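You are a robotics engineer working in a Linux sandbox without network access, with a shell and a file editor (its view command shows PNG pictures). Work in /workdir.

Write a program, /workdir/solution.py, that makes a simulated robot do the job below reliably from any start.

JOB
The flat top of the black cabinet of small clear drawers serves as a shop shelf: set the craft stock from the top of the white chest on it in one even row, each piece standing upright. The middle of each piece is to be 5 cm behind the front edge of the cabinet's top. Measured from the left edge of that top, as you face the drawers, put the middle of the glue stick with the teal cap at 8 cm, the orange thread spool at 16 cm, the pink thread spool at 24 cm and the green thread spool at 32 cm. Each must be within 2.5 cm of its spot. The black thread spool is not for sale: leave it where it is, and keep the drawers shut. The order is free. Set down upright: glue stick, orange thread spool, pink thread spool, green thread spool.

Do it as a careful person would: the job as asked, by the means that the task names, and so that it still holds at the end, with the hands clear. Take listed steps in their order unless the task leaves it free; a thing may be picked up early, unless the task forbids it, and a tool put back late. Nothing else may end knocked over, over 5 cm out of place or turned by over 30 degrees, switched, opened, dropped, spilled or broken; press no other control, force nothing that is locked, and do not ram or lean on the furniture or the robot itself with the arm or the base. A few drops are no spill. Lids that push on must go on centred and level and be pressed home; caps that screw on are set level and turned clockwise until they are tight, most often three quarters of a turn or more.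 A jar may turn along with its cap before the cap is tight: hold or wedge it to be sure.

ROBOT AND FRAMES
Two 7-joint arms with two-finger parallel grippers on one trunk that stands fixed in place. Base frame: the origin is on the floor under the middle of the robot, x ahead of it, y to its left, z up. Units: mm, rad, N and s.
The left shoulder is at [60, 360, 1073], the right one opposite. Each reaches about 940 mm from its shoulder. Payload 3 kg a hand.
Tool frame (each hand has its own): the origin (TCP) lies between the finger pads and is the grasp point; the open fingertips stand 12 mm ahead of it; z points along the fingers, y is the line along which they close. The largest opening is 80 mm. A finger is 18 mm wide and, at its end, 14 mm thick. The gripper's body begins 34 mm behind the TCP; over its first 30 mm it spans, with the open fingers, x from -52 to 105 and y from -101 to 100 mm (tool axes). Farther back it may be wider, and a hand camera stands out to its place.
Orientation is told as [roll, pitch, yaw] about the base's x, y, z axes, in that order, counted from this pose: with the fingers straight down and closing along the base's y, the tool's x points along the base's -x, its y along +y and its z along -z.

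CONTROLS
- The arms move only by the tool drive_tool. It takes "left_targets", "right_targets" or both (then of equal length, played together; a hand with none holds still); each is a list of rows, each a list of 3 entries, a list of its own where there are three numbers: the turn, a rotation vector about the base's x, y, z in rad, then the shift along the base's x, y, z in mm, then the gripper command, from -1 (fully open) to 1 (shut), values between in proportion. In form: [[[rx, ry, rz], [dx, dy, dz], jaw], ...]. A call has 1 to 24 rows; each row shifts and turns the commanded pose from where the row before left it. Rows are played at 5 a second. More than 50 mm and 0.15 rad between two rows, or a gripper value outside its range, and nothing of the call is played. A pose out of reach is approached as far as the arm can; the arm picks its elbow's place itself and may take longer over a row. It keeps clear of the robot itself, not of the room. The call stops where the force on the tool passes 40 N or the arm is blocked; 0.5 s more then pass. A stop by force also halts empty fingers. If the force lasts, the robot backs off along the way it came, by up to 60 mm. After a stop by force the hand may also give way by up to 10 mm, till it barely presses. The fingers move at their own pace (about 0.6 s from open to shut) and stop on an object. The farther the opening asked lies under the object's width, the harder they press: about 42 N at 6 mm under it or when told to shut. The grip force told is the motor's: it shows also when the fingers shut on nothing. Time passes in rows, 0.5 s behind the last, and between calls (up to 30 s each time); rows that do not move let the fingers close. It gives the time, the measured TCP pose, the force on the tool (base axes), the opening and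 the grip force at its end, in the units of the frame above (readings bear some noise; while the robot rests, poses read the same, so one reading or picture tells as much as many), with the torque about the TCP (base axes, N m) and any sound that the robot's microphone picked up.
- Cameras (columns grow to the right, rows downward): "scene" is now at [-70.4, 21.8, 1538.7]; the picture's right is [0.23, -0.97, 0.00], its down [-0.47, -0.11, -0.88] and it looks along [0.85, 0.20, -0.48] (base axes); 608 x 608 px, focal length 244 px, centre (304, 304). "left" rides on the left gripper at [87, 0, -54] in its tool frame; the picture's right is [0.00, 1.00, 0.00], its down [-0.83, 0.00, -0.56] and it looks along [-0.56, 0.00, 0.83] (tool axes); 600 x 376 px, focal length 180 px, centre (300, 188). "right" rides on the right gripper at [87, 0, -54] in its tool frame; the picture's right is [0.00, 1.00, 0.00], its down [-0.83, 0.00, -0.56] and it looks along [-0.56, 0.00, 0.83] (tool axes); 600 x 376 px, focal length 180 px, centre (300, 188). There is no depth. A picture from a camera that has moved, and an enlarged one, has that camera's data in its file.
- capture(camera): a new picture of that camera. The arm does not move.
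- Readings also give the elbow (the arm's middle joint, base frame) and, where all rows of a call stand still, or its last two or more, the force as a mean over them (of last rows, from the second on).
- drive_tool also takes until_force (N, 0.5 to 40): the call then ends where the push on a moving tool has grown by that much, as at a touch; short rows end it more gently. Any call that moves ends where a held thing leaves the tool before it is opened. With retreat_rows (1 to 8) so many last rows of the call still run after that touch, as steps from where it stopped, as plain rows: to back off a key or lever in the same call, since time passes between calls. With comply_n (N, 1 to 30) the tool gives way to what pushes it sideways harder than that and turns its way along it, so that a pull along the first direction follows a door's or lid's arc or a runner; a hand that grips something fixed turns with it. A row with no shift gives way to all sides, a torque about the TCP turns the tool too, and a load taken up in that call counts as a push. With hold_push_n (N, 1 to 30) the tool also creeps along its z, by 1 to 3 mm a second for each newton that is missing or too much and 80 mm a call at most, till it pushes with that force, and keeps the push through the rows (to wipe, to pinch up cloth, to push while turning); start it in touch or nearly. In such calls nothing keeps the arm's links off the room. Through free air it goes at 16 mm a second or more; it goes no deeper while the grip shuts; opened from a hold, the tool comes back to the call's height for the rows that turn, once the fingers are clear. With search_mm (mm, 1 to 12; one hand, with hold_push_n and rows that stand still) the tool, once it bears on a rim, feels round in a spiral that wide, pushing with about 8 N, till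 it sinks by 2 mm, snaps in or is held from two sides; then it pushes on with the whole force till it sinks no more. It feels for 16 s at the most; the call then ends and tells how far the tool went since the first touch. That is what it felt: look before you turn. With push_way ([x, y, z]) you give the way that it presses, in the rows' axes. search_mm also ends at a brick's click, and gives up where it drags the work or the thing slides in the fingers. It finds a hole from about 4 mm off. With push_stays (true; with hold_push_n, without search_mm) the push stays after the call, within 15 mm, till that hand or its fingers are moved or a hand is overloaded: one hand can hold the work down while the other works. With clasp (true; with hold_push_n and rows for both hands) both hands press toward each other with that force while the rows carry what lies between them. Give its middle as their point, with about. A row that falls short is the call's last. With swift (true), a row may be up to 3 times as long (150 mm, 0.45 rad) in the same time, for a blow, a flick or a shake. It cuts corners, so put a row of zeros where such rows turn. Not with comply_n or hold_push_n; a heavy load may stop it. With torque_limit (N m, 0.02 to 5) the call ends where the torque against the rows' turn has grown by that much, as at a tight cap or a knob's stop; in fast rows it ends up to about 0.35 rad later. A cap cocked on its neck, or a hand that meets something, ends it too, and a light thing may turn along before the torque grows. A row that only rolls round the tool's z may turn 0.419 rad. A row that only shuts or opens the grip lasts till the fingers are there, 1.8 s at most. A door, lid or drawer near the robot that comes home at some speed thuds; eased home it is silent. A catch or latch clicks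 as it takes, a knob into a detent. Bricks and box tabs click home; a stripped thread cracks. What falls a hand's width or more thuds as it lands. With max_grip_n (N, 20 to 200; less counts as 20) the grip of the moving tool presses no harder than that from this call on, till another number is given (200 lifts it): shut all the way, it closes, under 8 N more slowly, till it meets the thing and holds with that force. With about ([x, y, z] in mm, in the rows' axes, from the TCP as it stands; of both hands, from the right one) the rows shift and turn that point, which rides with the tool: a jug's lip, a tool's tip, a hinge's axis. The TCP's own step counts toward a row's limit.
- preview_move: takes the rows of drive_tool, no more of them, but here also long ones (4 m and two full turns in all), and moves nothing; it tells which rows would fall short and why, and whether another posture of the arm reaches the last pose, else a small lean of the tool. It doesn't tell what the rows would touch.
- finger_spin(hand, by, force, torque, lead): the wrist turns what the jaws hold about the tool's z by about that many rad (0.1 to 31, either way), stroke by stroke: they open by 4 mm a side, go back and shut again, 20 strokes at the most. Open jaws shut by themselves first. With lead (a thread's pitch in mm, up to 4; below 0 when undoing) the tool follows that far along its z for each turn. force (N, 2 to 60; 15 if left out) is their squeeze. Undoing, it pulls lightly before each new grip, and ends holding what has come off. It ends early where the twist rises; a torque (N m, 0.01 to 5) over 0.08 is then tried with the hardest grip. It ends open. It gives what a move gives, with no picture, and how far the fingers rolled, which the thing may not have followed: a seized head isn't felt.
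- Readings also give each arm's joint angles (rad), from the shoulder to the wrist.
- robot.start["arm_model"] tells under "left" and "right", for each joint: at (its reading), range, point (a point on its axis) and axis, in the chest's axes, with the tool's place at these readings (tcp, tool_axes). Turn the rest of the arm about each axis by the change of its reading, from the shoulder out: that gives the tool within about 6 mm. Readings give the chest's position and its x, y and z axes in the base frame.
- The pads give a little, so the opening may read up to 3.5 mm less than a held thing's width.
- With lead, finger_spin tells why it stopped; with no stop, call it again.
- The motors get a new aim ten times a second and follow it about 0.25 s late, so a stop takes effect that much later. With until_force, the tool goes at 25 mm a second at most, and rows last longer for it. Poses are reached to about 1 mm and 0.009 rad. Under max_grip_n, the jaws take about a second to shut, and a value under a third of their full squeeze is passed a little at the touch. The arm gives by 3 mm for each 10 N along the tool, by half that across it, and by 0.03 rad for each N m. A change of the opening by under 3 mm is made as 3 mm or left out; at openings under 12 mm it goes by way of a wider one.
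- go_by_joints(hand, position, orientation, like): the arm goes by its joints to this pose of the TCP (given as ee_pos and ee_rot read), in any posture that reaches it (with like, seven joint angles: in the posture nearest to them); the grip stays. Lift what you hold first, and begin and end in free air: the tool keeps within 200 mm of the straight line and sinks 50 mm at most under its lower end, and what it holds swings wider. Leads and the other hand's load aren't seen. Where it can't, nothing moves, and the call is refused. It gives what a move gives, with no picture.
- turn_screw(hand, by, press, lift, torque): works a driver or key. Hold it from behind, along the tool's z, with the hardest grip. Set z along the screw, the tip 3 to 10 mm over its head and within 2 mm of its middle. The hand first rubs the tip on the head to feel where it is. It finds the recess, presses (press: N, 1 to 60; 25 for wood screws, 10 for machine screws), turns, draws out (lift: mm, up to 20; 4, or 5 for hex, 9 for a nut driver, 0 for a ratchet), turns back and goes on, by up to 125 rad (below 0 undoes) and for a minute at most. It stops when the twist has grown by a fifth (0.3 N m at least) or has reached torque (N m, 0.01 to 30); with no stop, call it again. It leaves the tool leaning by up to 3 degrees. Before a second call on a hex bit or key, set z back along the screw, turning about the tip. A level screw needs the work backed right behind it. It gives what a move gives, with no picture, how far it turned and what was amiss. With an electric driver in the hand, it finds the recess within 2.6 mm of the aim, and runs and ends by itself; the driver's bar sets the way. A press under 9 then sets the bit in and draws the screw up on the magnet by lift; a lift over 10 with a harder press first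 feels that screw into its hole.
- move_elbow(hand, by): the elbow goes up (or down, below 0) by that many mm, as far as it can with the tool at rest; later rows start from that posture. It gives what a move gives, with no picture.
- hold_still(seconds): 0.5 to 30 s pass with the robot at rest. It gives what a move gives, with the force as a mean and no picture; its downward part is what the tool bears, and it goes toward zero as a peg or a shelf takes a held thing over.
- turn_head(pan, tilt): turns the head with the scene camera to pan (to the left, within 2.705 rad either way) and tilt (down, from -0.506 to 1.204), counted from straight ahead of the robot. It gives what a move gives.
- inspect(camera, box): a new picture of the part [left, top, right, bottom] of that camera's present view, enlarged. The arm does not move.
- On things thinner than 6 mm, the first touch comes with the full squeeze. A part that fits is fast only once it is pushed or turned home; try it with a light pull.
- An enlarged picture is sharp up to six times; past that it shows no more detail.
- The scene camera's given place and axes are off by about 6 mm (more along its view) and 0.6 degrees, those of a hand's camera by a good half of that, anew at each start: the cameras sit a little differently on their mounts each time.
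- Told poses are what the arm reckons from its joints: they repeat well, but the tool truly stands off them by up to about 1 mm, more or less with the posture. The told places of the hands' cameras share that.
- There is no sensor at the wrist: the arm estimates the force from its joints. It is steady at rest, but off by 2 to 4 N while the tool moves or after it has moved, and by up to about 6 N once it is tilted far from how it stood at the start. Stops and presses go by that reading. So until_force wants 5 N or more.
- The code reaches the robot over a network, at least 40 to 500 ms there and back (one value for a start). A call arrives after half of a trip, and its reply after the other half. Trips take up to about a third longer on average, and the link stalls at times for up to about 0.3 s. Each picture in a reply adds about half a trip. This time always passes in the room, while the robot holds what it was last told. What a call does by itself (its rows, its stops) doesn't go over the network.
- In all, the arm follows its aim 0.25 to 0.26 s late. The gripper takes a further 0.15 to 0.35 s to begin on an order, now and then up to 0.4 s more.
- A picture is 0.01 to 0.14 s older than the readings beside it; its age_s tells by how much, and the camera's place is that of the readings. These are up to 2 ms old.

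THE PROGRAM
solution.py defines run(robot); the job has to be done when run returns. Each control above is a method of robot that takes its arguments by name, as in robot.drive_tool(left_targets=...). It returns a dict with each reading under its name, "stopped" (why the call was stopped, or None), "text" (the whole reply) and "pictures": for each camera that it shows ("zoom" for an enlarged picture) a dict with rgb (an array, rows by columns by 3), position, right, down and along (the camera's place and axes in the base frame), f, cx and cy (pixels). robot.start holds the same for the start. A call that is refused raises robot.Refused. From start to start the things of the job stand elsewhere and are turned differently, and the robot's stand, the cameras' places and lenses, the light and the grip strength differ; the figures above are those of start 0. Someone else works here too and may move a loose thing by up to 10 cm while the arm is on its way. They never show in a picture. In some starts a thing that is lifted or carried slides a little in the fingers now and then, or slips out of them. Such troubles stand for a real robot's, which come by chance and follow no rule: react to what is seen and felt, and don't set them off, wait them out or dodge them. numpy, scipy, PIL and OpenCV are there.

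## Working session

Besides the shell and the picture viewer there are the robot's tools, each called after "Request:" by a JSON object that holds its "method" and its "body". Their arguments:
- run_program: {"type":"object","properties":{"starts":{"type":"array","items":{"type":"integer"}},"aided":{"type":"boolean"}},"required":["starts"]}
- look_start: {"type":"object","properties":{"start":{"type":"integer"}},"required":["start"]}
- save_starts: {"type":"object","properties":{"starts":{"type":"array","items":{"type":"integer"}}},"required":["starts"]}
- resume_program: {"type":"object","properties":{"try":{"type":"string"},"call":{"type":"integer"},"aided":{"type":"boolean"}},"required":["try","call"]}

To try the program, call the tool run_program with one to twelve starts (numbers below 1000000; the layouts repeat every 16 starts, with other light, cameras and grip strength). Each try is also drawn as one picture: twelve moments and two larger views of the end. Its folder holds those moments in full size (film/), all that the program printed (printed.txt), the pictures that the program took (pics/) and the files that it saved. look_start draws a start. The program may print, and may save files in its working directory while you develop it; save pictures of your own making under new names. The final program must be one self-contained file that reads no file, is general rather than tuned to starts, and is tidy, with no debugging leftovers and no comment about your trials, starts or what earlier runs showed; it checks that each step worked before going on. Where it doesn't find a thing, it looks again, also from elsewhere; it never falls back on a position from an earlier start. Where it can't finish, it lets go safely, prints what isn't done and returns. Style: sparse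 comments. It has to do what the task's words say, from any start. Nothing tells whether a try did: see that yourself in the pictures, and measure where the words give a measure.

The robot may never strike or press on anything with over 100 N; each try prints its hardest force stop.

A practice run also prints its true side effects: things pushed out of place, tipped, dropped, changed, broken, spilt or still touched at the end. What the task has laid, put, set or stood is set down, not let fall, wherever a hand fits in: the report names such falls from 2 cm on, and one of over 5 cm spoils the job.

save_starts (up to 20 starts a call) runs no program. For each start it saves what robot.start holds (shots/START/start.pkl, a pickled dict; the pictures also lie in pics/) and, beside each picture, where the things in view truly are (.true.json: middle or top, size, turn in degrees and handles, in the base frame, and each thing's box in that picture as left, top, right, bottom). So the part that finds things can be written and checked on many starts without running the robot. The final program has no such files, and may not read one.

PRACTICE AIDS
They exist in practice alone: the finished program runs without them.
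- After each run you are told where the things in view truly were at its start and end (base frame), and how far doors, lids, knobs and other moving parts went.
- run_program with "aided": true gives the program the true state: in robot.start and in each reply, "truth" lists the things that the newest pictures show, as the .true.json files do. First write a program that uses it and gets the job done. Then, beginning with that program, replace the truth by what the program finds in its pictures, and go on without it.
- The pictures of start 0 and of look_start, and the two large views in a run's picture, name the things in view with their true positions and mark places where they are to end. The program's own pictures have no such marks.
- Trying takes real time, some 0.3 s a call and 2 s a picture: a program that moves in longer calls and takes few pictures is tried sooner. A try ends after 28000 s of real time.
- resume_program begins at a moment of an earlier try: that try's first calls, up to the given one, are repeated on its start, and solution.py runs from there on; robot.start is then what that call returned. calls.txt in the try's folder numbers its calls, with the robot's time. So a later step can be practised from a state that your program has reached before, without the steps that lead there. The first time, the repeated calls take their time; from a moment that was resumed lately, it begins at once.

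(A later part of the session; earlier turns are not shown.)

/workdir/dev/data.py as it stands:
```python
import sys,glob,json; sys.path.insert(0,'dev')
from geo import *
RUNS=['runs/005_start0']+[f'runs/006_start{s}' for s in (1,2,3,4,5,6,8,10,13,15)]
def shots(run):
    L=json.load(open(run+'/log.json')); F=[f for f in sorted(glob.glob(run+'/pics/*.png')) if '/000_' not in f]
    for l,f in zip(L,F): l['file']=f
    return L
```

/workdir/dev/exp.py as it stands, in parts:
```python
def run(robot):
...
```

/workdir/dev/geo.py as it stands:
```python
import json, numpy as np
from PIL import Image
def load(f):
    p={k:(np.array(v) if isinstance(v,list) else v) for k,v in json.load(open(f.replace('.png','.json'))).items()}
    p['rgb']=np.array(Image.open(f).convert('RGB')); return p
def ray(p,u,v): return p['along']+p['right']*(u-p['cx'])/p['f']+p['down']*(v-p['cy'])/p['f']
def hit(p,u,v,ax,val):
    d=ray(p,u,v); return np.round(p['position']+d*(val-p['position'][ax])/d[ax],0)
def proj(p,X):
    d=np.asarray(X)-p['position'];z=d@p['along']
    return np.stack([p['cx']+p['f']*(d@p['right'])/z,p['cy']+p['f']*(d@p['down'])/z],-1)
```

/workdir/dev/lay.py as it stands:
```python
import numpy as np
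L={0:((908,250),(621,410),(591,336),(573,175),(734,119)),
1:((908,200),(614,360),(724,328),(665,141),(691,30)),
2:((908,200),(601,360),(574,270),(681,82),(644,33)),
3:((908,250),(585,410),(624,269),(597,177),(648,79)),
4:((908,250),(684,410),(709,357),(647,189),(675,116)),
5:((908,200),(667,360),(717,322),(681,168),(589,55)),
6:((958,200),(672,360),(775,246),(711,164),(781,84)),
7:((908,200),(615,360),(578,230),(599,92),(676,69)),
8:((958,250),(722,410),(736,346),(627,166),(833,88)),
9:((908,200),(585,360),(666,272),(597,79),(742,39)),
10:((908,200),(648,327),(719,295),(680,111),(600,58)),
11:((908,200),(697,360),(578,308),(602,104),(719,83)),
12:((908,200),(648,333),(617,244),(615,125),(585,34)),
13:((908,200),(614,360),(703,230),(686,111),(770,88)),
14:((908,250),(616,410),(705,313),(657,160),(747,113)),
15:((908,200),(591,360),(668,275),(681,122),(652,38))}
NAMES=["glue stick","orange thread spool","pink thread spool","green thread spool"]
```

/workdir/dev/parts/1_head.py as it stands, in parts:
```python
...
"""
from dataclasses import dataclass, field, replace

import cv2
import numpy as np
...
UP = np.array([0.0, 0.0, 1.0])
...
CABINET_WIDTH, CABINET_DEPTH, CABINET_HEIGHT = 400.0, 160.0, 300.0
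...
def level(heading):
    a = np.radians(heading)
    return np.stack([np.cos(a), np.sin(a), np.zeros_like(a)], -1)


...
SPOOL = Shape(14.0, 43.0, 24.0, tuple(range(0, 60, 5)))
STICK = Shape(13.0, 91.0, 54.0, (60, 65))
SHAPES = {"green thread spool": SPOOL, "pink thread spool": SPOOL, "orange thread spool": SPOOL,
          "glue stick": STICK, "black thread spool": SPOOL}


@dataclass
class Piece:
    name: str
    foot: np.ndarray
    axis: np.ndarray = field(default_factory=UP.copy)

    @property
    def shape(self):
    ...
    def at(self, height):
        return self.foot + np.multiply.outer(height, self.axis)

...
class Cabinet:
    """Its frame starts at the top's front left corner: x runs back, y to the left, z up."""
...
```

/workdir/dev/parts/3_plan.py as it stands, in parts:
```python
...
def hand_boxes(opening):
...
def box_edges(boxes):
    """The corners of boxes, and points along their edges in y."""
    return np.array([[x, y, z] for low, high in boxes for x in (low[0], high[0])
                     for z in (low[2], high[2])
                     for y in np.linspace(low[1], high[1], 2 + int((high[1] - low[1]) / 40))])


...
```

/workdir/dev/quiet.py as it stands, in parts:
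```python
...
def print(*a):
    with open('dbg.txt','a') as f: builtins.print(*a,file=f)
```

View /workdir/dev/m.png

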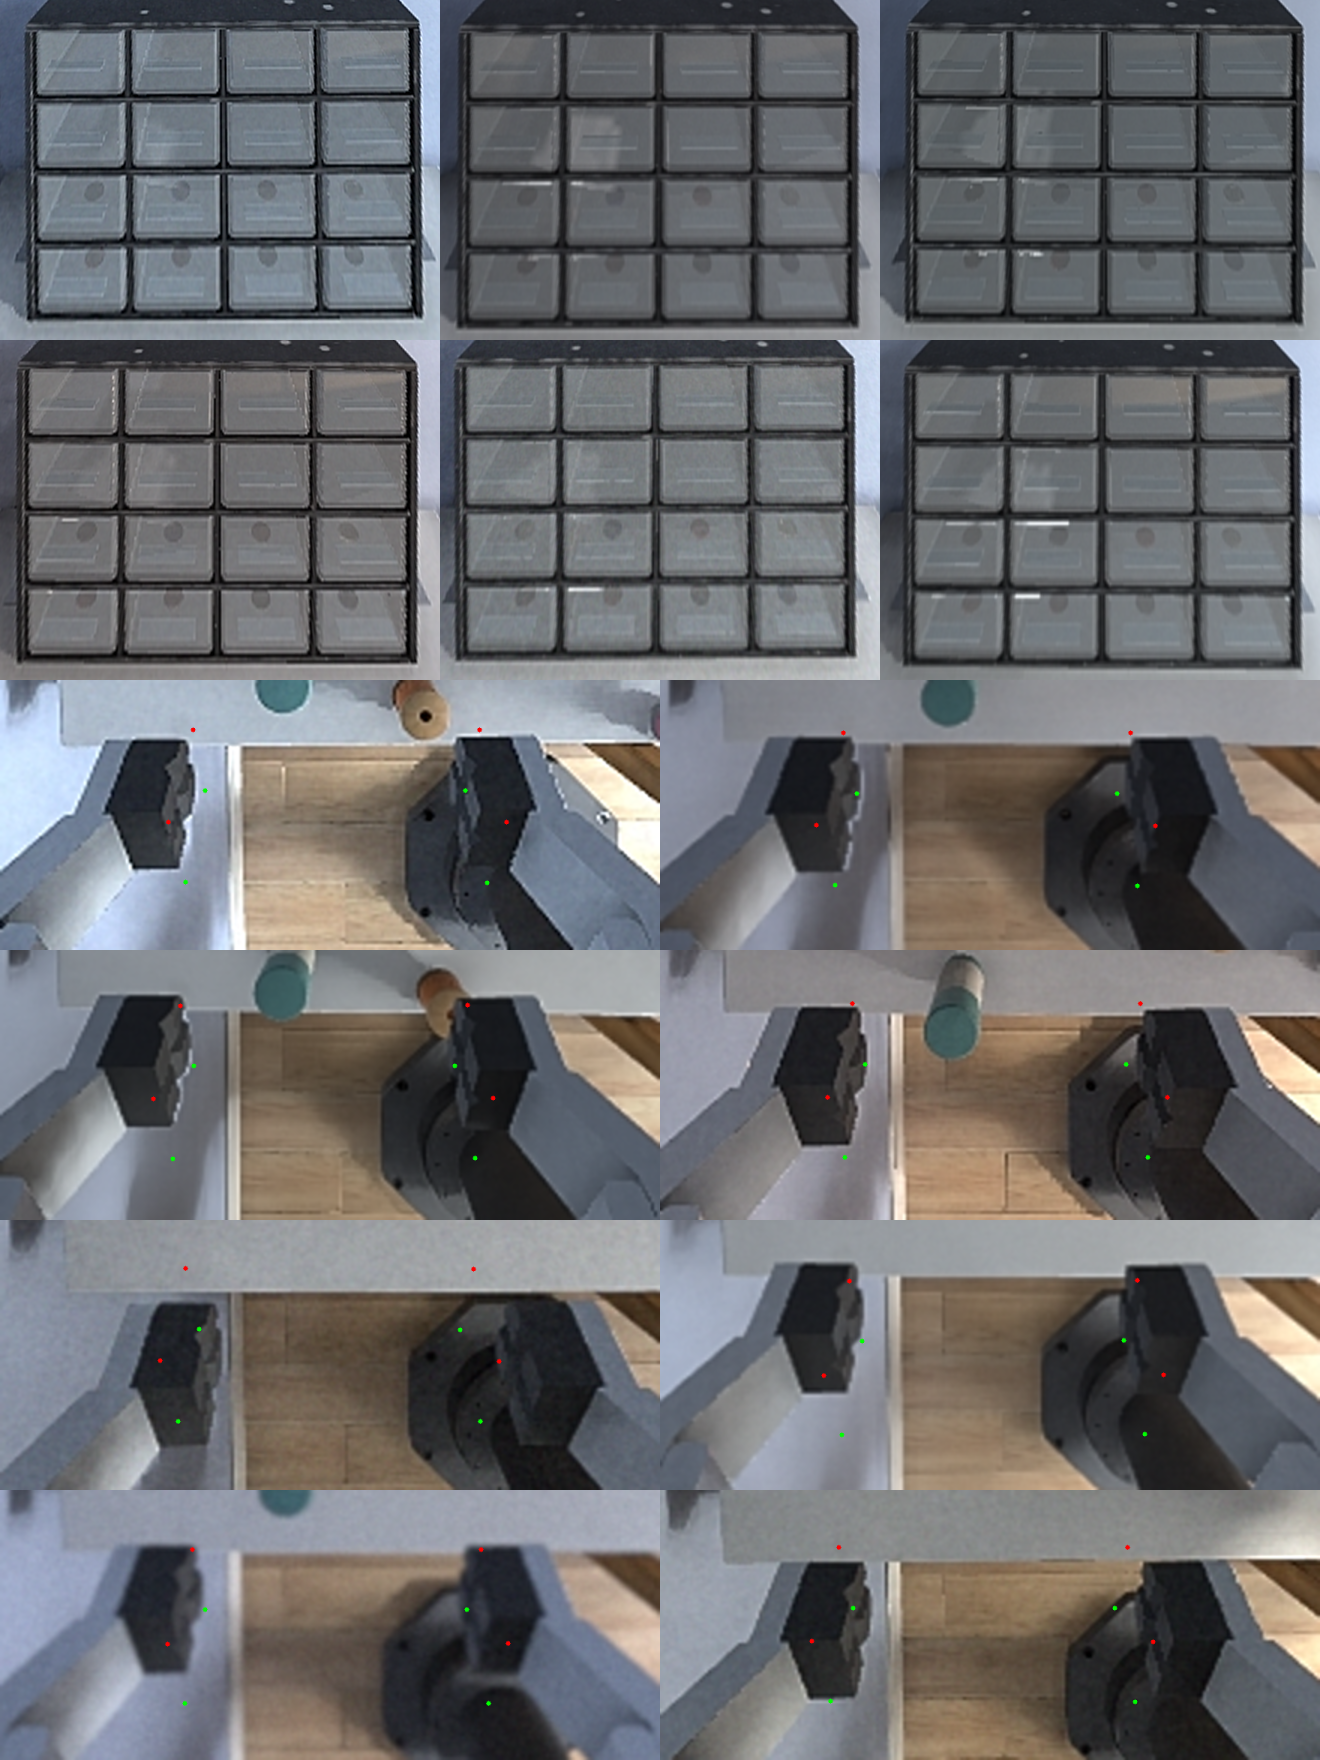

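```bash
cd /workdir; python3 - <<'E'
import sys; sys.path.insert(0,'/workdir/dev')
from data import *
import cv2
out=[]
def crop(p,X,half,size=220):
    u,v=proj(p,X); z=(np.array(X)-p['position'])@p['along']; h=half*p['f']/z
    s=size/(2*h); M=np.array([[s,0,size/2-s*(u-.5)],[0,s,size/2-s*(v-.5)]])
    return cv2.warpAffine(p['rgb'],M,(size,size),flags=cv2.INTER_CUBIC)
for r in [RUNS[i] for i in (1,4,6,7,9)]:
    S=shots(r); row=[]
    for l in S:
        if l['tag']=='shut':
            t=min(l['truth'],key=lambda t:np.linalg.norm(np.array(t['centre'])-l['pos'])); row.append(crop(load(l['file']),l['pos'],45))
    l=[l for l in S if l['tag']=='final'][0]; p=load(l['file'])
    row=(row+[row[-1]]*4)[:4]
    for y in (120,40,-40,-120): row.append(crop(p,[l['cab'][0]-30,l['cab'][1]+y,1120+(45 if y==120 else 21)],60 if y==120 else 40))
    out.append(np.hstack(row))
    row=[]
    for l in [l for l in S if l['tag']=='survey']:
        p=load(l['file']); row+=([crop(p,t['centre'],55 if t['name']=='glue stick' else 40) for t in l['truth']]*4)[:4]
    if len(out)<6: out.append(np.hstack(row))
Image.fromarray(np.vstack(out)).save('/workdir/dev/m.png')
E
```

```text
Traceback (most recent call last):
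  File "<stdin>", line 14, in <module>
IndexError: list index out of range
```

View /workdir/dev/m.png

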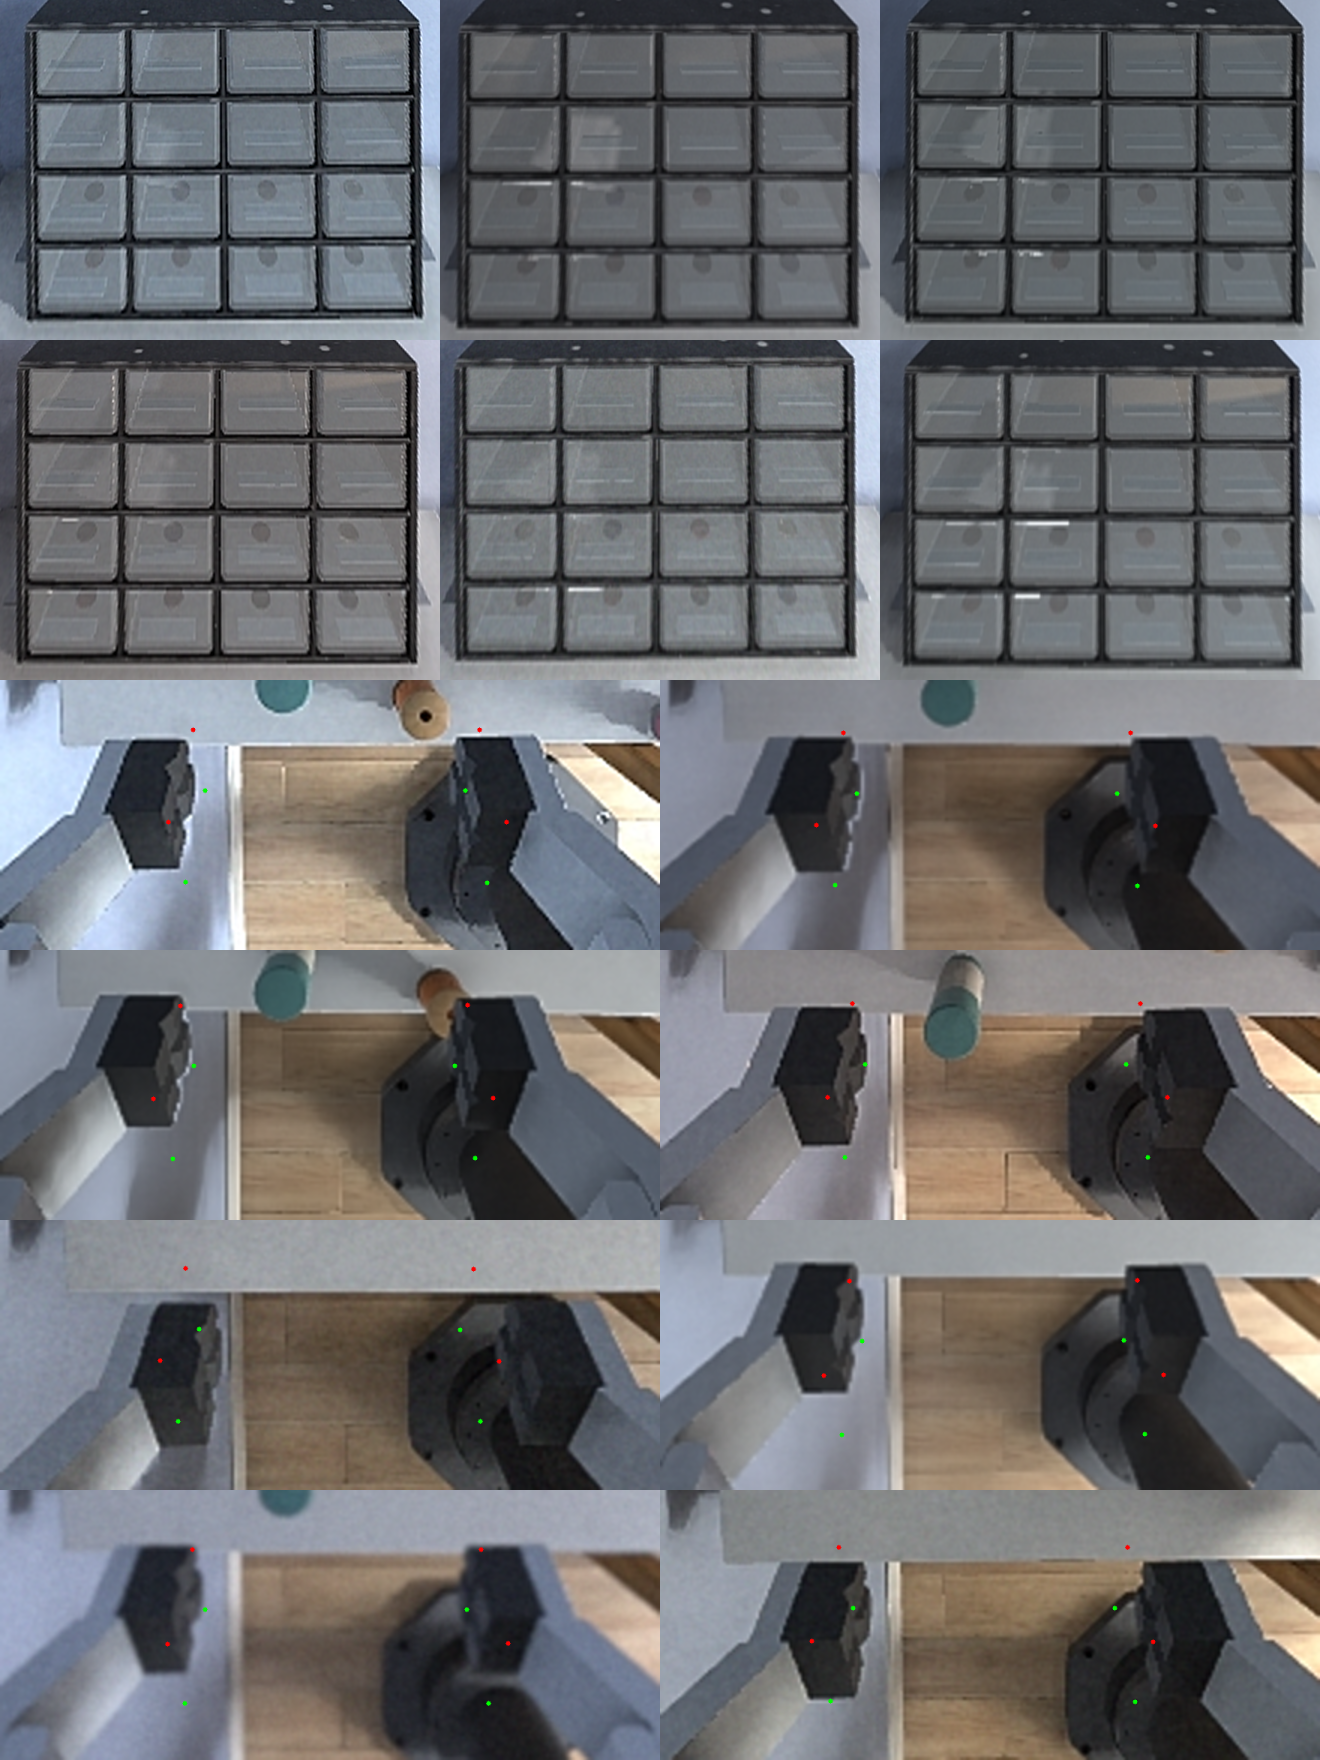

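```bash
cd /workdir; cat >> dev/data.py <<'E'
import cv2
def crop(p,X,half,size=200):
    u,v=proj(p,X); z=(np.array(X)-p['position'])@p['along']; h=half*p['f']/z
    s=size/(2*h); M=np.array([[s,0,size/2-s*(u-.5)],[0,s,size/2-s*(v-.5)]])
    return cv2.warpAffine(p['rgb'],M,(size,size),flags=cv2.INTER_CUBIC)
E
python3 - <<'E'
import sys; sys.path.insert(0,'/workdir/dev')
from data import *
out=[]
for r in RUNS:
    S=shots(r); row=[]
    if S[-1]['tag']!='final' or r[-2:] not in('t1','t8','13','t4'): continue
    for l in S:
        if l['tag']=='shut':
            row.append(crop(load(l['file']),l['pos'],45))
    l=S[-1]; p=load(l['file'])
    row=(row+[row[-1]]*4)[:4]
    for y in (120,40,-40,-120): row.append(crop(p,[l['cab'][0]-30,l['cab'][1]+y,1120+(45 if y==120 else 21)],60 if y==120 else 40))
    out.append(np.hstack(row))
    row=[]
    for l in [l for l in S if l['tag']=='survey']:
        p=load(l['file']); row+=([crop(p,t['centre'],55 if t['name']=='glue stick' else 40) for t in l['truth']]*4)[:4]
    if len(out)<6: out.append(np.hstack(row))
Image.fromarray(np.vstack(out)).save('/workdir/dev/m.png')
E
```

```text
(no output)
```

View /workdir/dev/m.png

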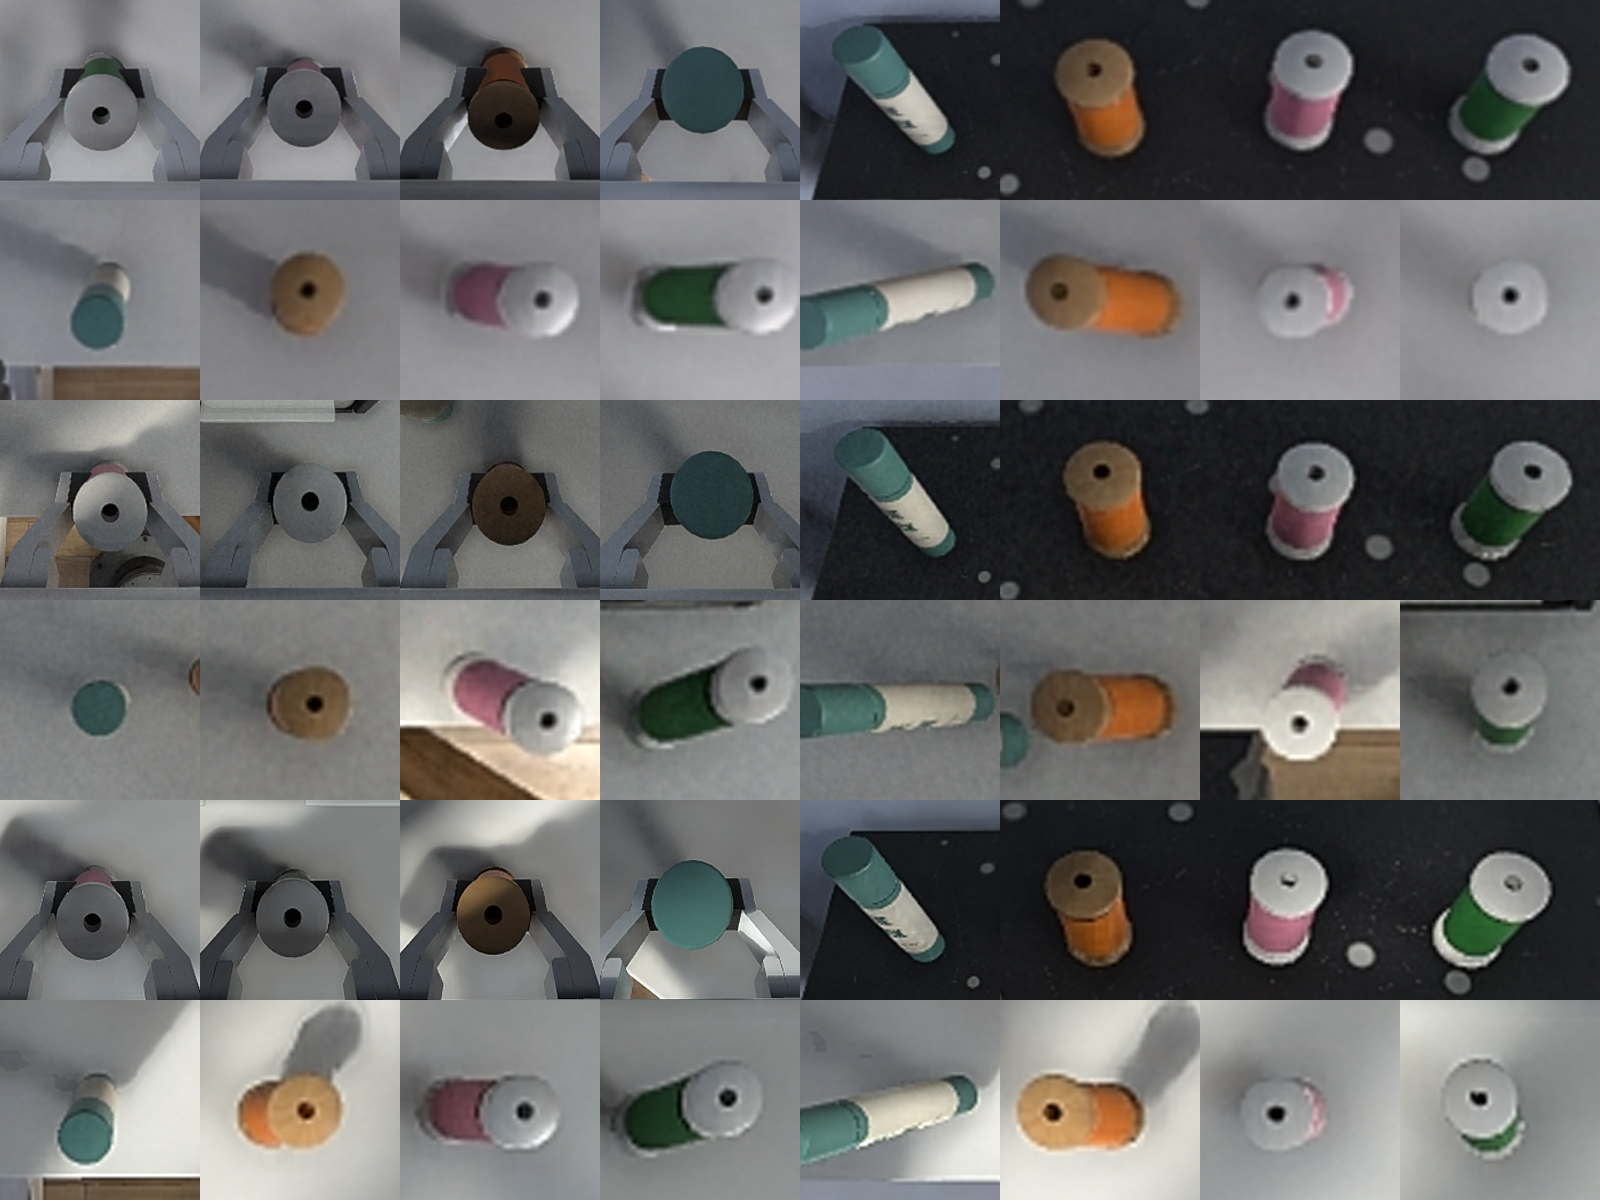

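```bash
cd /workdir; python3 - <<'E'
import sys; sys.path.insert(0,'/workdir/dev')
from data import *
# colour statistics near the true pieces, survey and final views
import matplotlib; matplotlib.use('Agg')
E
python3 - <<'E'
import sys; sys.path.insert(0,'/workdir/dev')
from data import *
H=np.zeros((100,360))
for r in RUNS:
    for l in shots(r):
        if l['tag'] not in('survey','final','low','at','home','over'): continue
        p=load(l['file']); rgb=cv2.GaussianBlur(p['rgb'].astype(np.float32),(0,0),.7); hsv=cv2.cvtColor(rgb,cv2.COLOR_RGB2HSV)
        s=hsv[...,1]*hsv[...,2]/(hsv[...,2]+12)
        m=np.zeros(s.shape,np.uint8)
        for t in l['truth']:
            z=(np.array(t['centre'])-p['position'])@p['along']
            if z<30: continue
            u,v=proj(p,t['centre']); cv2.circle(m,(int(u),int(v)),int((45 if t['name']=='glue stick' else 24)*p['f']/z),1,-1)
        h,_,_=np.histogram2d(s[m>0],hsv[...,0][m>0],bins=(100,360),range=((0,1),(0,360))); H+=h/max(1,m.sum())
im=np.log1p(H*3000); im=(255*np.clip(im/4,0,1)).astype(np.uint8); im=cv2.cvtColor(cv2.resize(im,None,fx=3,fy=4,interpolation=0),cv2.COLOR_GRAY2RGB)
for h in range(0,360,20): cv2.line(im,(h*3,0),(h*3,400),(90,0,0)); cv2.putText(im,str(h),(h*3,395),0,.4,(255,255,0))
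for s in range(0,10): cv2.line(im,(0,s*40),(1080,s*40),(0,60,0)); cv2.putText(im,str(s/10),(1050,s*40+10),0,.4,(255,255,0))
Image.fromarray(im).save('/workdir/dev/m.png')
E
```

```text
Traceback (most recent call last):
  File "<stdin>", line 4, in <module>
ModuleNotFoundError: No module named 'matplotlib'
```

View /workdir/dev/m.png

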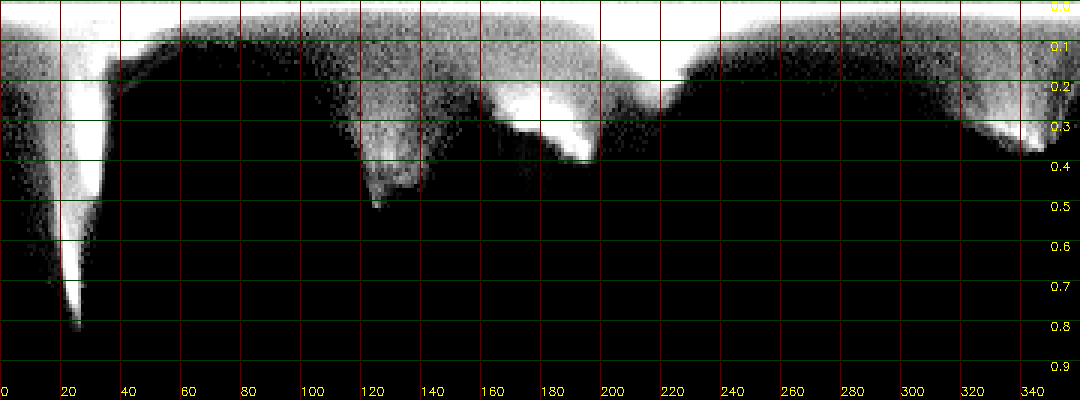

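```bash
cd /workdir; cat > dev/parts/2_see.py <<'E'


# ---------------------------------------------------------------- seeing

# Hue, its tolerance, and the saturation from which a pixel counts as that colour.
COLOURS = {"orange": (23, 12, 0.55), "wood": (28, 18, 0.24), "pink": (337, 30, 0.16),
           "green": (125, 26, 0.2), "teal": (177, 26, 0.16)}


def climb(merit, start, spread, rounds=9, tries=120):
    """Maximises a function of many guesses at once by a narrowing random search."""
    rng = np.random.default_rng(0)
    best, scatter = np.array(start, float), np.diag(np.square(spread))
    for _ in range(rounds):
        guesses = np.vstack([best, rng.multivariate_normal(best, scatter, tries)])
        values = merit(guesses)
        elite = guesses[np.argsort(-values)[:tries // 8]]
        best, scatter = elite[0], 0.2 * scatter + 0.8 * np.cov(elite.T)
    return best, values.max()


class View:
    """A picture with its camera, which stands off its told place by `shift`."""

    def __init__(self, picture, shift=0.0, white=1.0):
        self.origin = np.array(picture["position"]) + shift
        self.axes = np.array([picture["right"], picture["down"], picture["along"]])
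        self.f, self.centre = picture["f"], np.array([picture["cx"], picture["cy"]]) - 0.5
        self.rgb = cv2.GaussianBlur(np.float32(picture["rgb"] / white), (0, 0), 0.7)
        self.log = np.log(self.rgb + 12)
        self.light = self.log.mean(2)
        self.clear_to = np.full(self.light.shape, 1e4, np.float32)
        self.plain = np.ones(self.light.shape, np.uint8)
        self.cues = {}

    def project(self, points):
        local = np.float32(points - self.origin) @ np.float32(self.axes.T)
        depth = np.maximum(local[..., 2:], 1)
        return np.float32(local[..., :2] * self.f / depth + self.centre), depth[..., 0]

    @staticmethod
    def read(image, pixels, outside=0.0):
        return cv2.remap(image, pixels, None, cv2.INTER_LINEAR, borderValue=outside)

    def shows(self, pixels, depth):
        return depth < cv2.remap(self.clear_to, pixels, None, cv2.INTER_NEAREST)

    def outline(self, corners):
        """The pixels that a convex body covers."""
        mask = np.zeros(self.light.shape, np.uint8)
        pixels, depth = self.project(corners)
        if (depth > 10).sum() > 2:
            cv2.fillConvexPoly(mask, cv2.convexHull(np.int32(pixels[depth > 10].round())), 1)
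        return mask

    def block(self, corners):
        """Notes that a convex body hides what lies behind it."""
        covered = self.outline(corners) > 0
        self.clear_to[covered] = np.minimum(self.clear_to[covered], self.project(corners)[1].mean())

    def on_plane(self, pixel, height):
        ray = np.append((pixel - self.centre) / self.f, 1) @ self.axes
        return self.origin + ray * (height - self.origin[2]) / min(ray[2], -0.01)

    def cue(self, colour):
        """From 1 where a pixel has this colour to -1 where it has not."""
        if colour not in self.cues:
            hue, saturation, value = cv2.split(cv2.cvtColor(self.rgb, cv2.COLOR_RGB2HSV))
            if colour == "black":
                cue = np.clip((0.45 - value / np.percentile(value, 70)) / 0.12, -1, 1)
            else:
                middle, tolerance, least = COLOURS[colour]
                off = np.abs((hue - middle + 180) % 360 - 180)
                strength = saturation * value / (value + 12)
                cue = np.clip(np.minimum((tolerance - off) / 6, (strength - least) / 0.08), -1, 1)
            if colour in ("wood", "black"):
                cue = np.where(self.plain, cue, np.minimum(cue, 0.2))
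            self.cues[colour] = np.float32(cue)
        return self.cues[colour]

    def contrast(self, dark, light, blur=0.0):
        """How well points that should be dark stand out from their light partners, up to 1."""
        image = cv2.GaussianBlur(self.light, (0, 0), blur) if blur else self.light
        (a, depth), (b, _) = self.project(dark), self.project(light)
        seen = self.shows(a, depth) & self.shows(b, depth)
        return (np.tanh((self.read(image, b) - self.read(image, a)) / 0.6) * seen).mean(-1)


def edge_pairs(start, end, outward, n):
    """Points along a line, each with a partner beside it."""
    line = np.linspace(start, end, n + 2)[1:-1]
    return np.stack([line, line + outward])


def cabinet_pairs(margin):
    """Dark and light points of the cabinet: the bars between its drawers and its top's rim."""
    w, d, h = CABINET_WIDTH, CABINET_DEPTH, CABINET_HEIGHT
    pairs = []
    for i in range(4):
        for j in range(4):
            y0, y1 = (-7 - (w - 14) * k / 4 for k in (i, i + 1))
            z0, z1 = (-6 - (h - 12) * k / 4 for k in (j, j + 1))
            pairs += [edge_pairs([0, y0, z0], [0, y0, z1], [0, -margin, 0], 2),
                      edge_pairs([0, y1, z0], [0, y1, z1], [0, margin, 0], 2),
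                      edge_pairs([0, y0, z0], [0, y1, z0], [0, 0, -margin], 2),
                      edge_pairs([0, y0, z1], [0, y1, z1], [0, 0, margin], 2)]
    m = margin / 2
    pairs += [edge_pairs([0, -m, 0], [d, -m, 0], [0, margin, 0], 10),
              edge_pairs([0, m - w, 0], [d, m - w, 0], [0, -margin, 0], 10),
              edge_pairs([d - m, 0, 0], [d - m, -w, 0], [margin, 0, 0], 20)]
    return np.concatenate(pairs, 1)


def cabinet_merit(views, guesses, margin, blur=0.0):
    """For guesses [x, y, z, yaw] of the cabinet's corner."""
    axes = np.stack([level(guesses[:, 3]), level(guesses[:, 3] + 90),
                     np.tile(UP, (len(guesses), 1))], 1)
    dark, light = (guesses[:, None, :3] + points @ axes for points in cabinet_pairs(margin))
    return np.mean([view.contrast(dark, light, blur) for view in views], 0)


def fit_cabinet(views, guess, spread):
    best = np.append(guess.corner, guess.yaw)
    best, _ = climb(lambda g: cabinet_merit(views, g, 16, 2), best, [spread] * 3 + [3], tries=400)
    best, merit = climb(lambda g: cabinet_merit(views, g, 9), best, [5, 5, 5, 1])
    return Cabinet(best[:3], best[3]), merit


def find_cabinet(view):
    """Searches the space that the arm can serve."""
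    grid = np.mgrid[600:1101:25, 0:801:16, 900:1351:16, 0:1].reshape(4, -1).T.astype(float)
    merit = np.concatenate([cabinet_merit([view], part, 30, 2) for part in np.array_split(grid, 20)])
    fits = [fit_cabinet([view], Cabinet(grid[i, :3], 0.0), 15) for i in np.argsort(-merit)[:4]]
    return max(fits, key=lambda fit: fit[1])


def pad_pairs(width):
    """Dark and light points round the outlines of both pads, in the tool's frame."""
    near, tip, rear, inner, outer, m = PADS
    inner, outer = inner + width / 2, outer + width / 2
    pairs = np.concatenate([
        edge_pairs([near, inner, tip - m], [near, outer, tip - m], [0, 0, 2 * m], 8),
        edge_pairs([m - near, inner, rear], [m - near, outer, rear], [-2 * m, 0, 0], 8),
        edge_pairs([near, outer - m, tip], [near, outer - m, rear], [0, 2 * m, 0], 6),
        edge_pairs([near, outer - m, rear], [-near, outer - m, rear], [0, 2 * m, 0], 6),
        edge_pairs([-near, inner + m, tip], [-near, inner + m, rear], [0, -2 * m, 0], 6)], 1)
    return np.concatenate([pairs, pairs * [1, -1, 1]], 1)


PADS = (8.0, 11.5, -4.0, 1.0, 9.0, 1.0)


def camera_offset(view, position, axes, width):
    """How far the hand's camera stands off its told place, in the tool's frame."""
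    dark, light = pad_pairs(width)

    def merit(offsets, blur):
        a, b = (position + (points - offsets[:, None]) @ axes.T for points in (dark, light))
        return view.contrast(a, b, blur)

    offset, _ = climb(lambda o: merit(o, 2.5), np.zeros(3), [4, 4, 4], tries=400)
    return climb(lambda o: merit(o, 0), offset, [1, 1, 1])


@lru_cache
def patches(name):
    """The coloured parts of a piece as (colour, points, normals, areas, hidden by its ends).
    The z axis is the piece's own; of its sides only the half toward +x is given."""
    shape, parts = SHAPES[name], []
    turn = np.radians(np.arange(-82.5, 90, 15))
    out = np.stack([np.cos(turn), np.sin(turn), 0 * turn], 1)
    for colour, low, high, radius, weight in BANDS[name]:
        n = int(np.ceil((high - low) / 3))
        heights = low + (np.arange(n) + 0.5) * (high - low) / n
        points = (radius * out + heights[:, None, None] * UP).reshape(-1, 3)
        area = weight * np.pi * radius * (high - low) / len(points)
        sunk = (low, high) if radius < shape.radius - 1.5 else None
        parts.append((colour, points, np.tile(out, (n, 1)), area, sunk))
    if name in ENDS:
        k = np.arange(60) + 0.5
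        disc = shape.radius * np.sqrt(k / 60)[:, None] * level(137.5 * k)
        for points, normal in ((disc, -UP), (disc + shape.height * UP, UP)):
            parts.append((ENDS[name], points, np.tile(normal, (60, 1)),
                          np.pi * shape.radius ** 2 / 60, None))
    return parts


def evidence(view, name, feet, axes, distance):
    """How much of a piece a view bears out, and how much it could, for many poses (in mm2)."""
    shape = SHAPES[name]
    eye = view.origin - feet
    rise = (eye * axes).sum(1, keepdims=True)
    front = eye - rise * axes + 1e-6
    reach = np.linalg.norm(front, axis=1, keepdims=True)
    frames = np.stack([front / reach, np.cross(axes, front / reach), axes], 1)
    eye = np.hstack([reach, 0 * reach, rise])[:, None]

    def project(points):
        return view.project(feet[:, None] + points @ frames)

    def facing(points, normals):
        rays = eye - points
        span = np.linalg.norm(rays, axis=2)
        return np.maximum((rays * normals).sum(2), 0) / span, (distance / span) ** 2

    terms = []
    for colour, points, normals, area, sunk in patches(name):
        pixels, depth = project(points)
        slant, nearness = facing(points, normals)
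        weight = area * slant * nearness * view.shows(pixels, depth)
        if sunk:
            share = np.abs(np.clip(rise, *sunk) - points[:, 2]) / (np.abs(rise - points[:, 2]) + 0.1)
            past = points[:, :2] + share[..., None] * (eye[..., :2] - points[:, :2])
            weight *= np.clip(np.linalg.norm(past, axis=2) - shape.radius + 0.5, 0, 1)
        terms.append((weight, view.read(view.cue(colour), pixels)))

    ring = level(np.arange(0, 360, 15.0))
    for end, normal in ((0 * UP, -UP), (shape.height * UP, UP)):
        (a, depth), (b, _) = (project(end + (shape.radius + d) * ring) for d in (-1.3, 1.3))
        step = np.linalg.norm(view.read(view.log, a) - view.read(view.log, b), axis=2)
        slant = facing(end[None], normal)[0]
        terms.append((8 * np.minimum(3 * slant, 1) * view.shows(a, depth), np.tanh(step / 0.25)))
    if shape is SPOOL:
        top = shape.height * UP
        (a, depth), (b, _) = (project(top + r * ring[::2]) for r in (1.8, 5.5))
        step = view.read(view.light, b) - view.read(view.light, a)
        slant = facing(top[None], UP)[0]
        terms.append((25 * slant * view.shows(a, depth), 1.6 * np.tanh(step / 0.4) - 0.6))
    return sum((w * cue).sum(1) for w, cue in terms), sum(w.sum(1) for w, _ in terms)


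def fit_piece(views, piece, shifts, turn=None, pivot=None, stiffness=0.0):
    """Shifts a piece by multiples of the given vectors, and turns it by a multiple of a rotation
    vector, till it matches the views. Gives it, its evidence and the share that is borne out."""
    pivot = piece.middle if pivot is None else pivot
    shifts = np.array(shifts, float)

    def posed(guesses):
        feet, axes = piece.foot, np.tile(piece.axis, (len(guesses), 1))
        if turn is not None:
            turns = Rotation.from_rotvec(guesses[:, -1:] * turn)
            feet, axes = pivot + turns.apply(piece.foot - pivot), turns.apply(piece.axis)
        return feet + guesses[:, :len(shifts)] @ shifts, axes

    def total(guesses):
        return sum(np.array(evidence(view, piece.name, *posed(guesses),
                                     np.linalg.norm(view.origin - piece.middle))) for view in views)

    n = len(shifts) + (turn is not None)
    best, _ = climb(lambda g: total(g)[0] - stiffness * (g ** 2).sum(1), np.zeros(n), np.ones(n))
    (foot,), (axis,) = posed(best[None])
    (found,), (possible,) = total(best[None])
    return Piece(piece.name, foot, axis), found, found / max(possible, 200)
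E
python3 - <<'E'
s=open('/workdir/dev/parts/1_head.py').read()
s=s.replace("from dataclasses import dataclass, field, replace\n","from dataclasses import dataclass, field, replace\nfrom functools import lru_cache\n")
s=s.replace('''"glue stick": STICK, "black thread spool": SPOOL}
''','''"glue stick": STICK, "black thread spool": SPOOL}
# Coloured bands as (colour, from, to, radius, weight), and the colour of the ends if not white.
FLANGES = (("wood", 0, 5, 14, 1), ("wood", 38, 43, 14, 1))
BANDS = {"green thread spool": (("green", 5, 38, 12, 1),),
         "pink thread spool": (("pink", 5, 38, 12, 1),),
         "orange thread spool": (("orange", 5, 38, 12, 0.5), ("wood", 5, 38, 12, 0.5), *FLANGES),
         "black thread spool": (("black", 5, 38, 12, 1), *FLANGES),
         "glue stick": (("teal", 0, 12, 12, 1), ("teal", 62, 91, 13, 1))}
ENDS = {"orange thread spool": "wood", "black thread spool": "wood", "glue stick": "teal"}
''')
open('/workdir/dev/parts/1_head.py','w').write(s)
E
cat > dev/lib.py <<'E'
import sys,pickle,time; sys.path.insert(0,'/workdir/dev')
from data import *
for _f in sorted(glob.glob('/workdir/dev/parts/*.py')): exec(compile(open(_f).read(),_f,'exec'))
np.set_printoptions(precision=1,suppress=True,linewidth=200)
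from lay import L as LAY, NAMES
E
python3 - <<'E'
exec(open('/workdir/dev/lib.py').read())
for s in range(16):
    st=pickle.load(open(f'shots/{s}/start.pkl','rb')); t=time.time()
    c,m=find_cabinet(View(st['pictures']['scene'])); T=LAY[s][0]
    print(s,c.corner-[T[0]-80,T[1]+200,1120],round(c.yaw,1),round(m,2),round(time.time()-t,1))
E
```

```text
0 [-14.8  -7.9  -6.6] 0.8 0.59 1.1
1 [ 5.2  2.  -0.5] 1.1 0.72 1.1
2 [-9.6  2.8  5.3] 0.8 0.74 1.1
3 [ 2.5 -9.6 -8.9] 0.2 0.77 1.1
4 [-9.2  6.7  1. ] 0.2 0.63 1.1
5 [-0.2  0.5  5.8] -0.3 0.68 1.1
6 [-8.8  3.8 -5.2] 0.7 0.64 1.2
7 [14.1 -9.4 -8.7] -0.1 0.62 1.1
8 [-1.9  4.3  0.8] -0.4 0.6 1.1
9 [16.3 -5.8  0.2] 0.3 0.75 1.1
10 [  6.4 -13.6   2.4] 0.8 0.67 1.1
11 [  1.2 -14.3  -3.3] -0.4 0.74 1.1
12 [ 18.  -14.  -23.1] 0.2 0.72 1.3
13 [ 9.1 -0.6  7.2] 0.5 0.7 1.2
14 [2.1 8.2 2.1] 0.7 0.53 1.1
15 [ 18.7 -13.3  -0.6] 0.8 0.67 1.1
```

```bash
cd /workdir; cat >> dev/lib.py <<'E'
def start_of(run): return int(run.split('start')[1])
def true_cab(l): c=l['cab']; return Cabinet(np.array([c[0]-80.,c[1]+200,1120]),0.)
def target(l,run):
    """true piece nearest to the hand's line"""
    t=min(l['truth'],key=lambda t:np.linalg.norm((np.array(t['centre'])-l['pos'])[:2]))
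    n=NAMES[int(np.argmin([np.linalg.norm(np.array(t['centre'][:2])-p) for p in LAY[start_of(run)%16][1:]]))]
    return Piece(n,np.array([*t['centre'][:2],820.]))
E
cat > dev/truecam.py <<'E'
exec(open('/workdir/dev/lib.py').read())
out={}
for r in RUNS:
    S=[l for l in shots(r) if l['tag'] in('high','low','at') and l['truth']]
    D=[]
    for l in S:
        v=View(load(l['file'])); A=np.array(l['axes']); 
        for b in hand_boxes(l['width'])[[0,7,8]]:
            v.block(l['pos']+box_edges([b])@A.T)
        D.append((v,A,target(l,r)))
    def merit(o):
        tot=0
        for v,A,p in D:
            e,m=evidence(v,p.name,p.foot-o@A.T,np.tile(UP,(len(o),1)),np.linalg.norm(v.origin-p.middle)); tot=tot+e/900
        return tot/len(D)
    o,m=climb(merit,np.zeros(3),[3,3,3]); out[r]=o.tolist()
    l=shots(r)[0]; v=View(load(l['file'])); po,pm=camera_offset(v,np.array(l['pos']),np.array(l['axes']),l['width'])
    print(r,o,round(m,2),'pads',po,round(pm,2),'diff',po-o)
json.dump(out,open('dev/truecam.json','w'))
E
python3 dev/truecam.py
```

```text
runs/005_start0 [ 5.8  2.6 -5.9] 0.79 pads [ 1.9  1.  -2.5] 0.79 diff [-3.9 -1.6  3.5]
runs/006_start1 [ 2.8 -1.1 -3.6] 0.76 pads [-1.3  1.  -0.4] 0.84 diff [-4.1  2.1  3.2]
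runs/006_start2 [ 2.5  0.7 -5.8] 0.84 pads [-0.4  3.7 -3.7] 0.83 diff [-2.9  3.   2.2]
runs/006_start3 [ 0.1 -1.6 -1.7] 0.83 pads [-2.7 -2.9  1.5] 0.82 diff [-2.8 -1.3  3.3]
runs/006_start4 [ 1.9 -5.2  2.9] 0.45 pads [-1.2 -5.6  4.9] 0.85 diff [-3.1 -0.4  2. ]
runs/006_start5 [ 3.7  0.  -9.6] 0.81 pads [ 1.5  0.1 -4.9] 0.84 diff [-2.2  0.   4.7]
runs/006_start6 [ 6.2 -0.1 -8.9] 0.6 pads [ 2.9 -1.2 -4.1] 0.84 diff [-3.3 -1.   4.8]
runs/006_start8 [ 4.9 -3.1 -2.7] 0.85 pads [ 1.8 -1.9  1.3] 0.87 diff [-3.1  1.2  4. ]
runs/006_start10 [3.4 0.3 2.4] 0.88 pads [-1.3  0.3  5.9] 0.86 diff [-4.7 -0.   3.5]
runs/006_start13 [ 8.5  3.7 -1.3] 0.84 pads [6.1 1.6 2.7] 0.81 diff [-2.5 -2.1  4. ]
runs/006_start15 [ 6.   0.9 -4.2] 0.75 pads [ 3.2  4.  -2.7] 0.85 diff [-2.7  3.1  1.4]
```

```bash
cd /workdir; cat >> dev/lib.py <<'E'
_off={}
def offset_of(r):
    if r not in _off:
        l=shots(r)[0]; _off[r]=camera_offset(View(load(l['file'])),np.array(l['pos']),np.array(l['axes']),l['width'])[0]
    return _off[r]
def view_of(l,r):
    A=np.array(l['axes']); v=View(load(l['file']),A@offset_of(r))
    for b in hand_boxes(l['width'])[[0,7,8]]: v.block(l['pos']+box_edges([b])@A.T)
    return v
def overlay(v,p,half=None,size=220):
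    u,z=v.project(p.middle[None]); h=(half or p.shape.height*.75)*v.f/z[0]; s=size/(2*h); o=size/2-s*u[0]
    im=cv2.warpAffine(np.uint8(np.clip(v.rgb,0,255)),np.array([[s,0,o[0]],[0,s,o[1]]]),(size,size),flags=cv2.INTER_CUBIC)
    rings=[(p.shape.height,p.shape.radius),(0,p.shape.radius)]+[(hh,b[3]) for b in BANDS[p.name][:1] for hh in b[1:3]]+([(p.shape.height,3)] if p.shape is SPOOL else [(BANDS[p.name][1][1],13)])
    for k,(hh,rr) in enumerate(rings):
        for q in v.project(p.at(hh)+p.ring(rr,24))[0]*s+o: cv2.circle(im,(int(round(q[0])),int(round(q[1]))),1,[(255,255,0),(255,0,0),(0,255,255),(0,255,255),(255,255,0)][k],-1)
    return im
def sheet(ims,cols=8):
    ims=list(ims)+[ims[0]*0]*(-len(ims)%cols)
    Image.fromarray(np.vstack([np.hstack(ims[i:i+cols]) for i in range(0,len(ims),cols)])).save('/workdir/dev/m.png')
E
python3 - <<'E'
exec(open('/workdir/dev/lib.py').read())
ims=[];R={}
for r in RUNS:
    for l in shots(r):
        if l['tag'] not in('high','low','at') or not l['truth']: continue
        v=view_of(l,r); p=target(l,r)
        q,e,s=fit_piece([v],p,np.eye(3)*4)
        q2,e2,s2=fit_piece([v],p,np.eye(3)[:2]*4)
        R.setdefault((l['tag'],p.name),[]).append([*(q.foot-p.foot),s,*(q2.foot-p.foot)[:2],s2])
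        if l['tag']=='at' and len(ims)<24: ims.append(overlay(v,q2,40))
np.set_printoptions(precision=2)
for k,a in sorted(R.items()): print(k,np.median(a,0),np.std(a,0))
sheet(ims)
E
```

```text
('at', 'glue stick') [ 1.05 -0.09 -3.79  0.97  0.59  0.22  0.83] [0.72 1.9  0.8  0.01 0.82 1.95 0.04]
('at', 'green thread spool') [-0.1  -0.23 -5.58  0.8   0.91 -0.1   0.77] [1.54 2.03 2.65 0.09 1.39 1.79 0.1 ]
('at', 'orange thread spool') [ 0.23  0.21 -5.23  0.84  1.43  0.56  0.78] [2.16 1.82 3.43 0.13 0.61 1.77 0.18]
('at', 'pink thread spool') [ 0.3   0.41 -3.08  0.89  0.76  0.63  0.89] [0.97 1.83 1.91 0.04 0.87 1.72 0.04]
('high', 'glue stick') [  1.46   0.83 -10.91   0.94   1.23   0.81   0.8 ] [0.77 1.93 4.85 0.01 0.74 1.95 0.05]
('high', 'green thread spool') [-0.31 -1.05 -3.01  0.86  0.52 -0.42  0.85] [1.3  1.84 3.15 0.05 1.28 1.99 0.05]
('high', 'orange thread spool') [ 0.35  0.46 -9.22  0.9   1.34  0.94  0.84] [1.9  2.15 7.33 0.04 0.82 2.1  0.09]
('high', 'pink thread spool') [-0.   -0.43 -2.67  0.87  0.36 -0.32  0.86] [1.11 2.1  1.77 0.05 1.03 2.07 0.05]
('low', 'glue stick') [ 1.45  0.11 -9.31  0.96  0.55  0.63  0.79] [0.78 1.93 2.   0.03 0.92 1.96 0.07]
('low', 'green thread spool') [ 0.45 -0.56 -0.98  0.8   0.6  -0.15  0.79] [1.63 1.94 2.91 0.08 1.29 1.86 0.08]
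('low', 'orange thread spool') [ 0.26  0.69 -7.84  0.89  1.27  0.97  0.84] [1.59 2.08 4.89 0.04 0.64 1.96 0.06]
('low', 'pink thread spool') [ 0.23  0.18 -1.01  0.87  0.44  0.18  0.87] [1.08 1.8  1.32 0.03 0.91 1.81 0.03]
```

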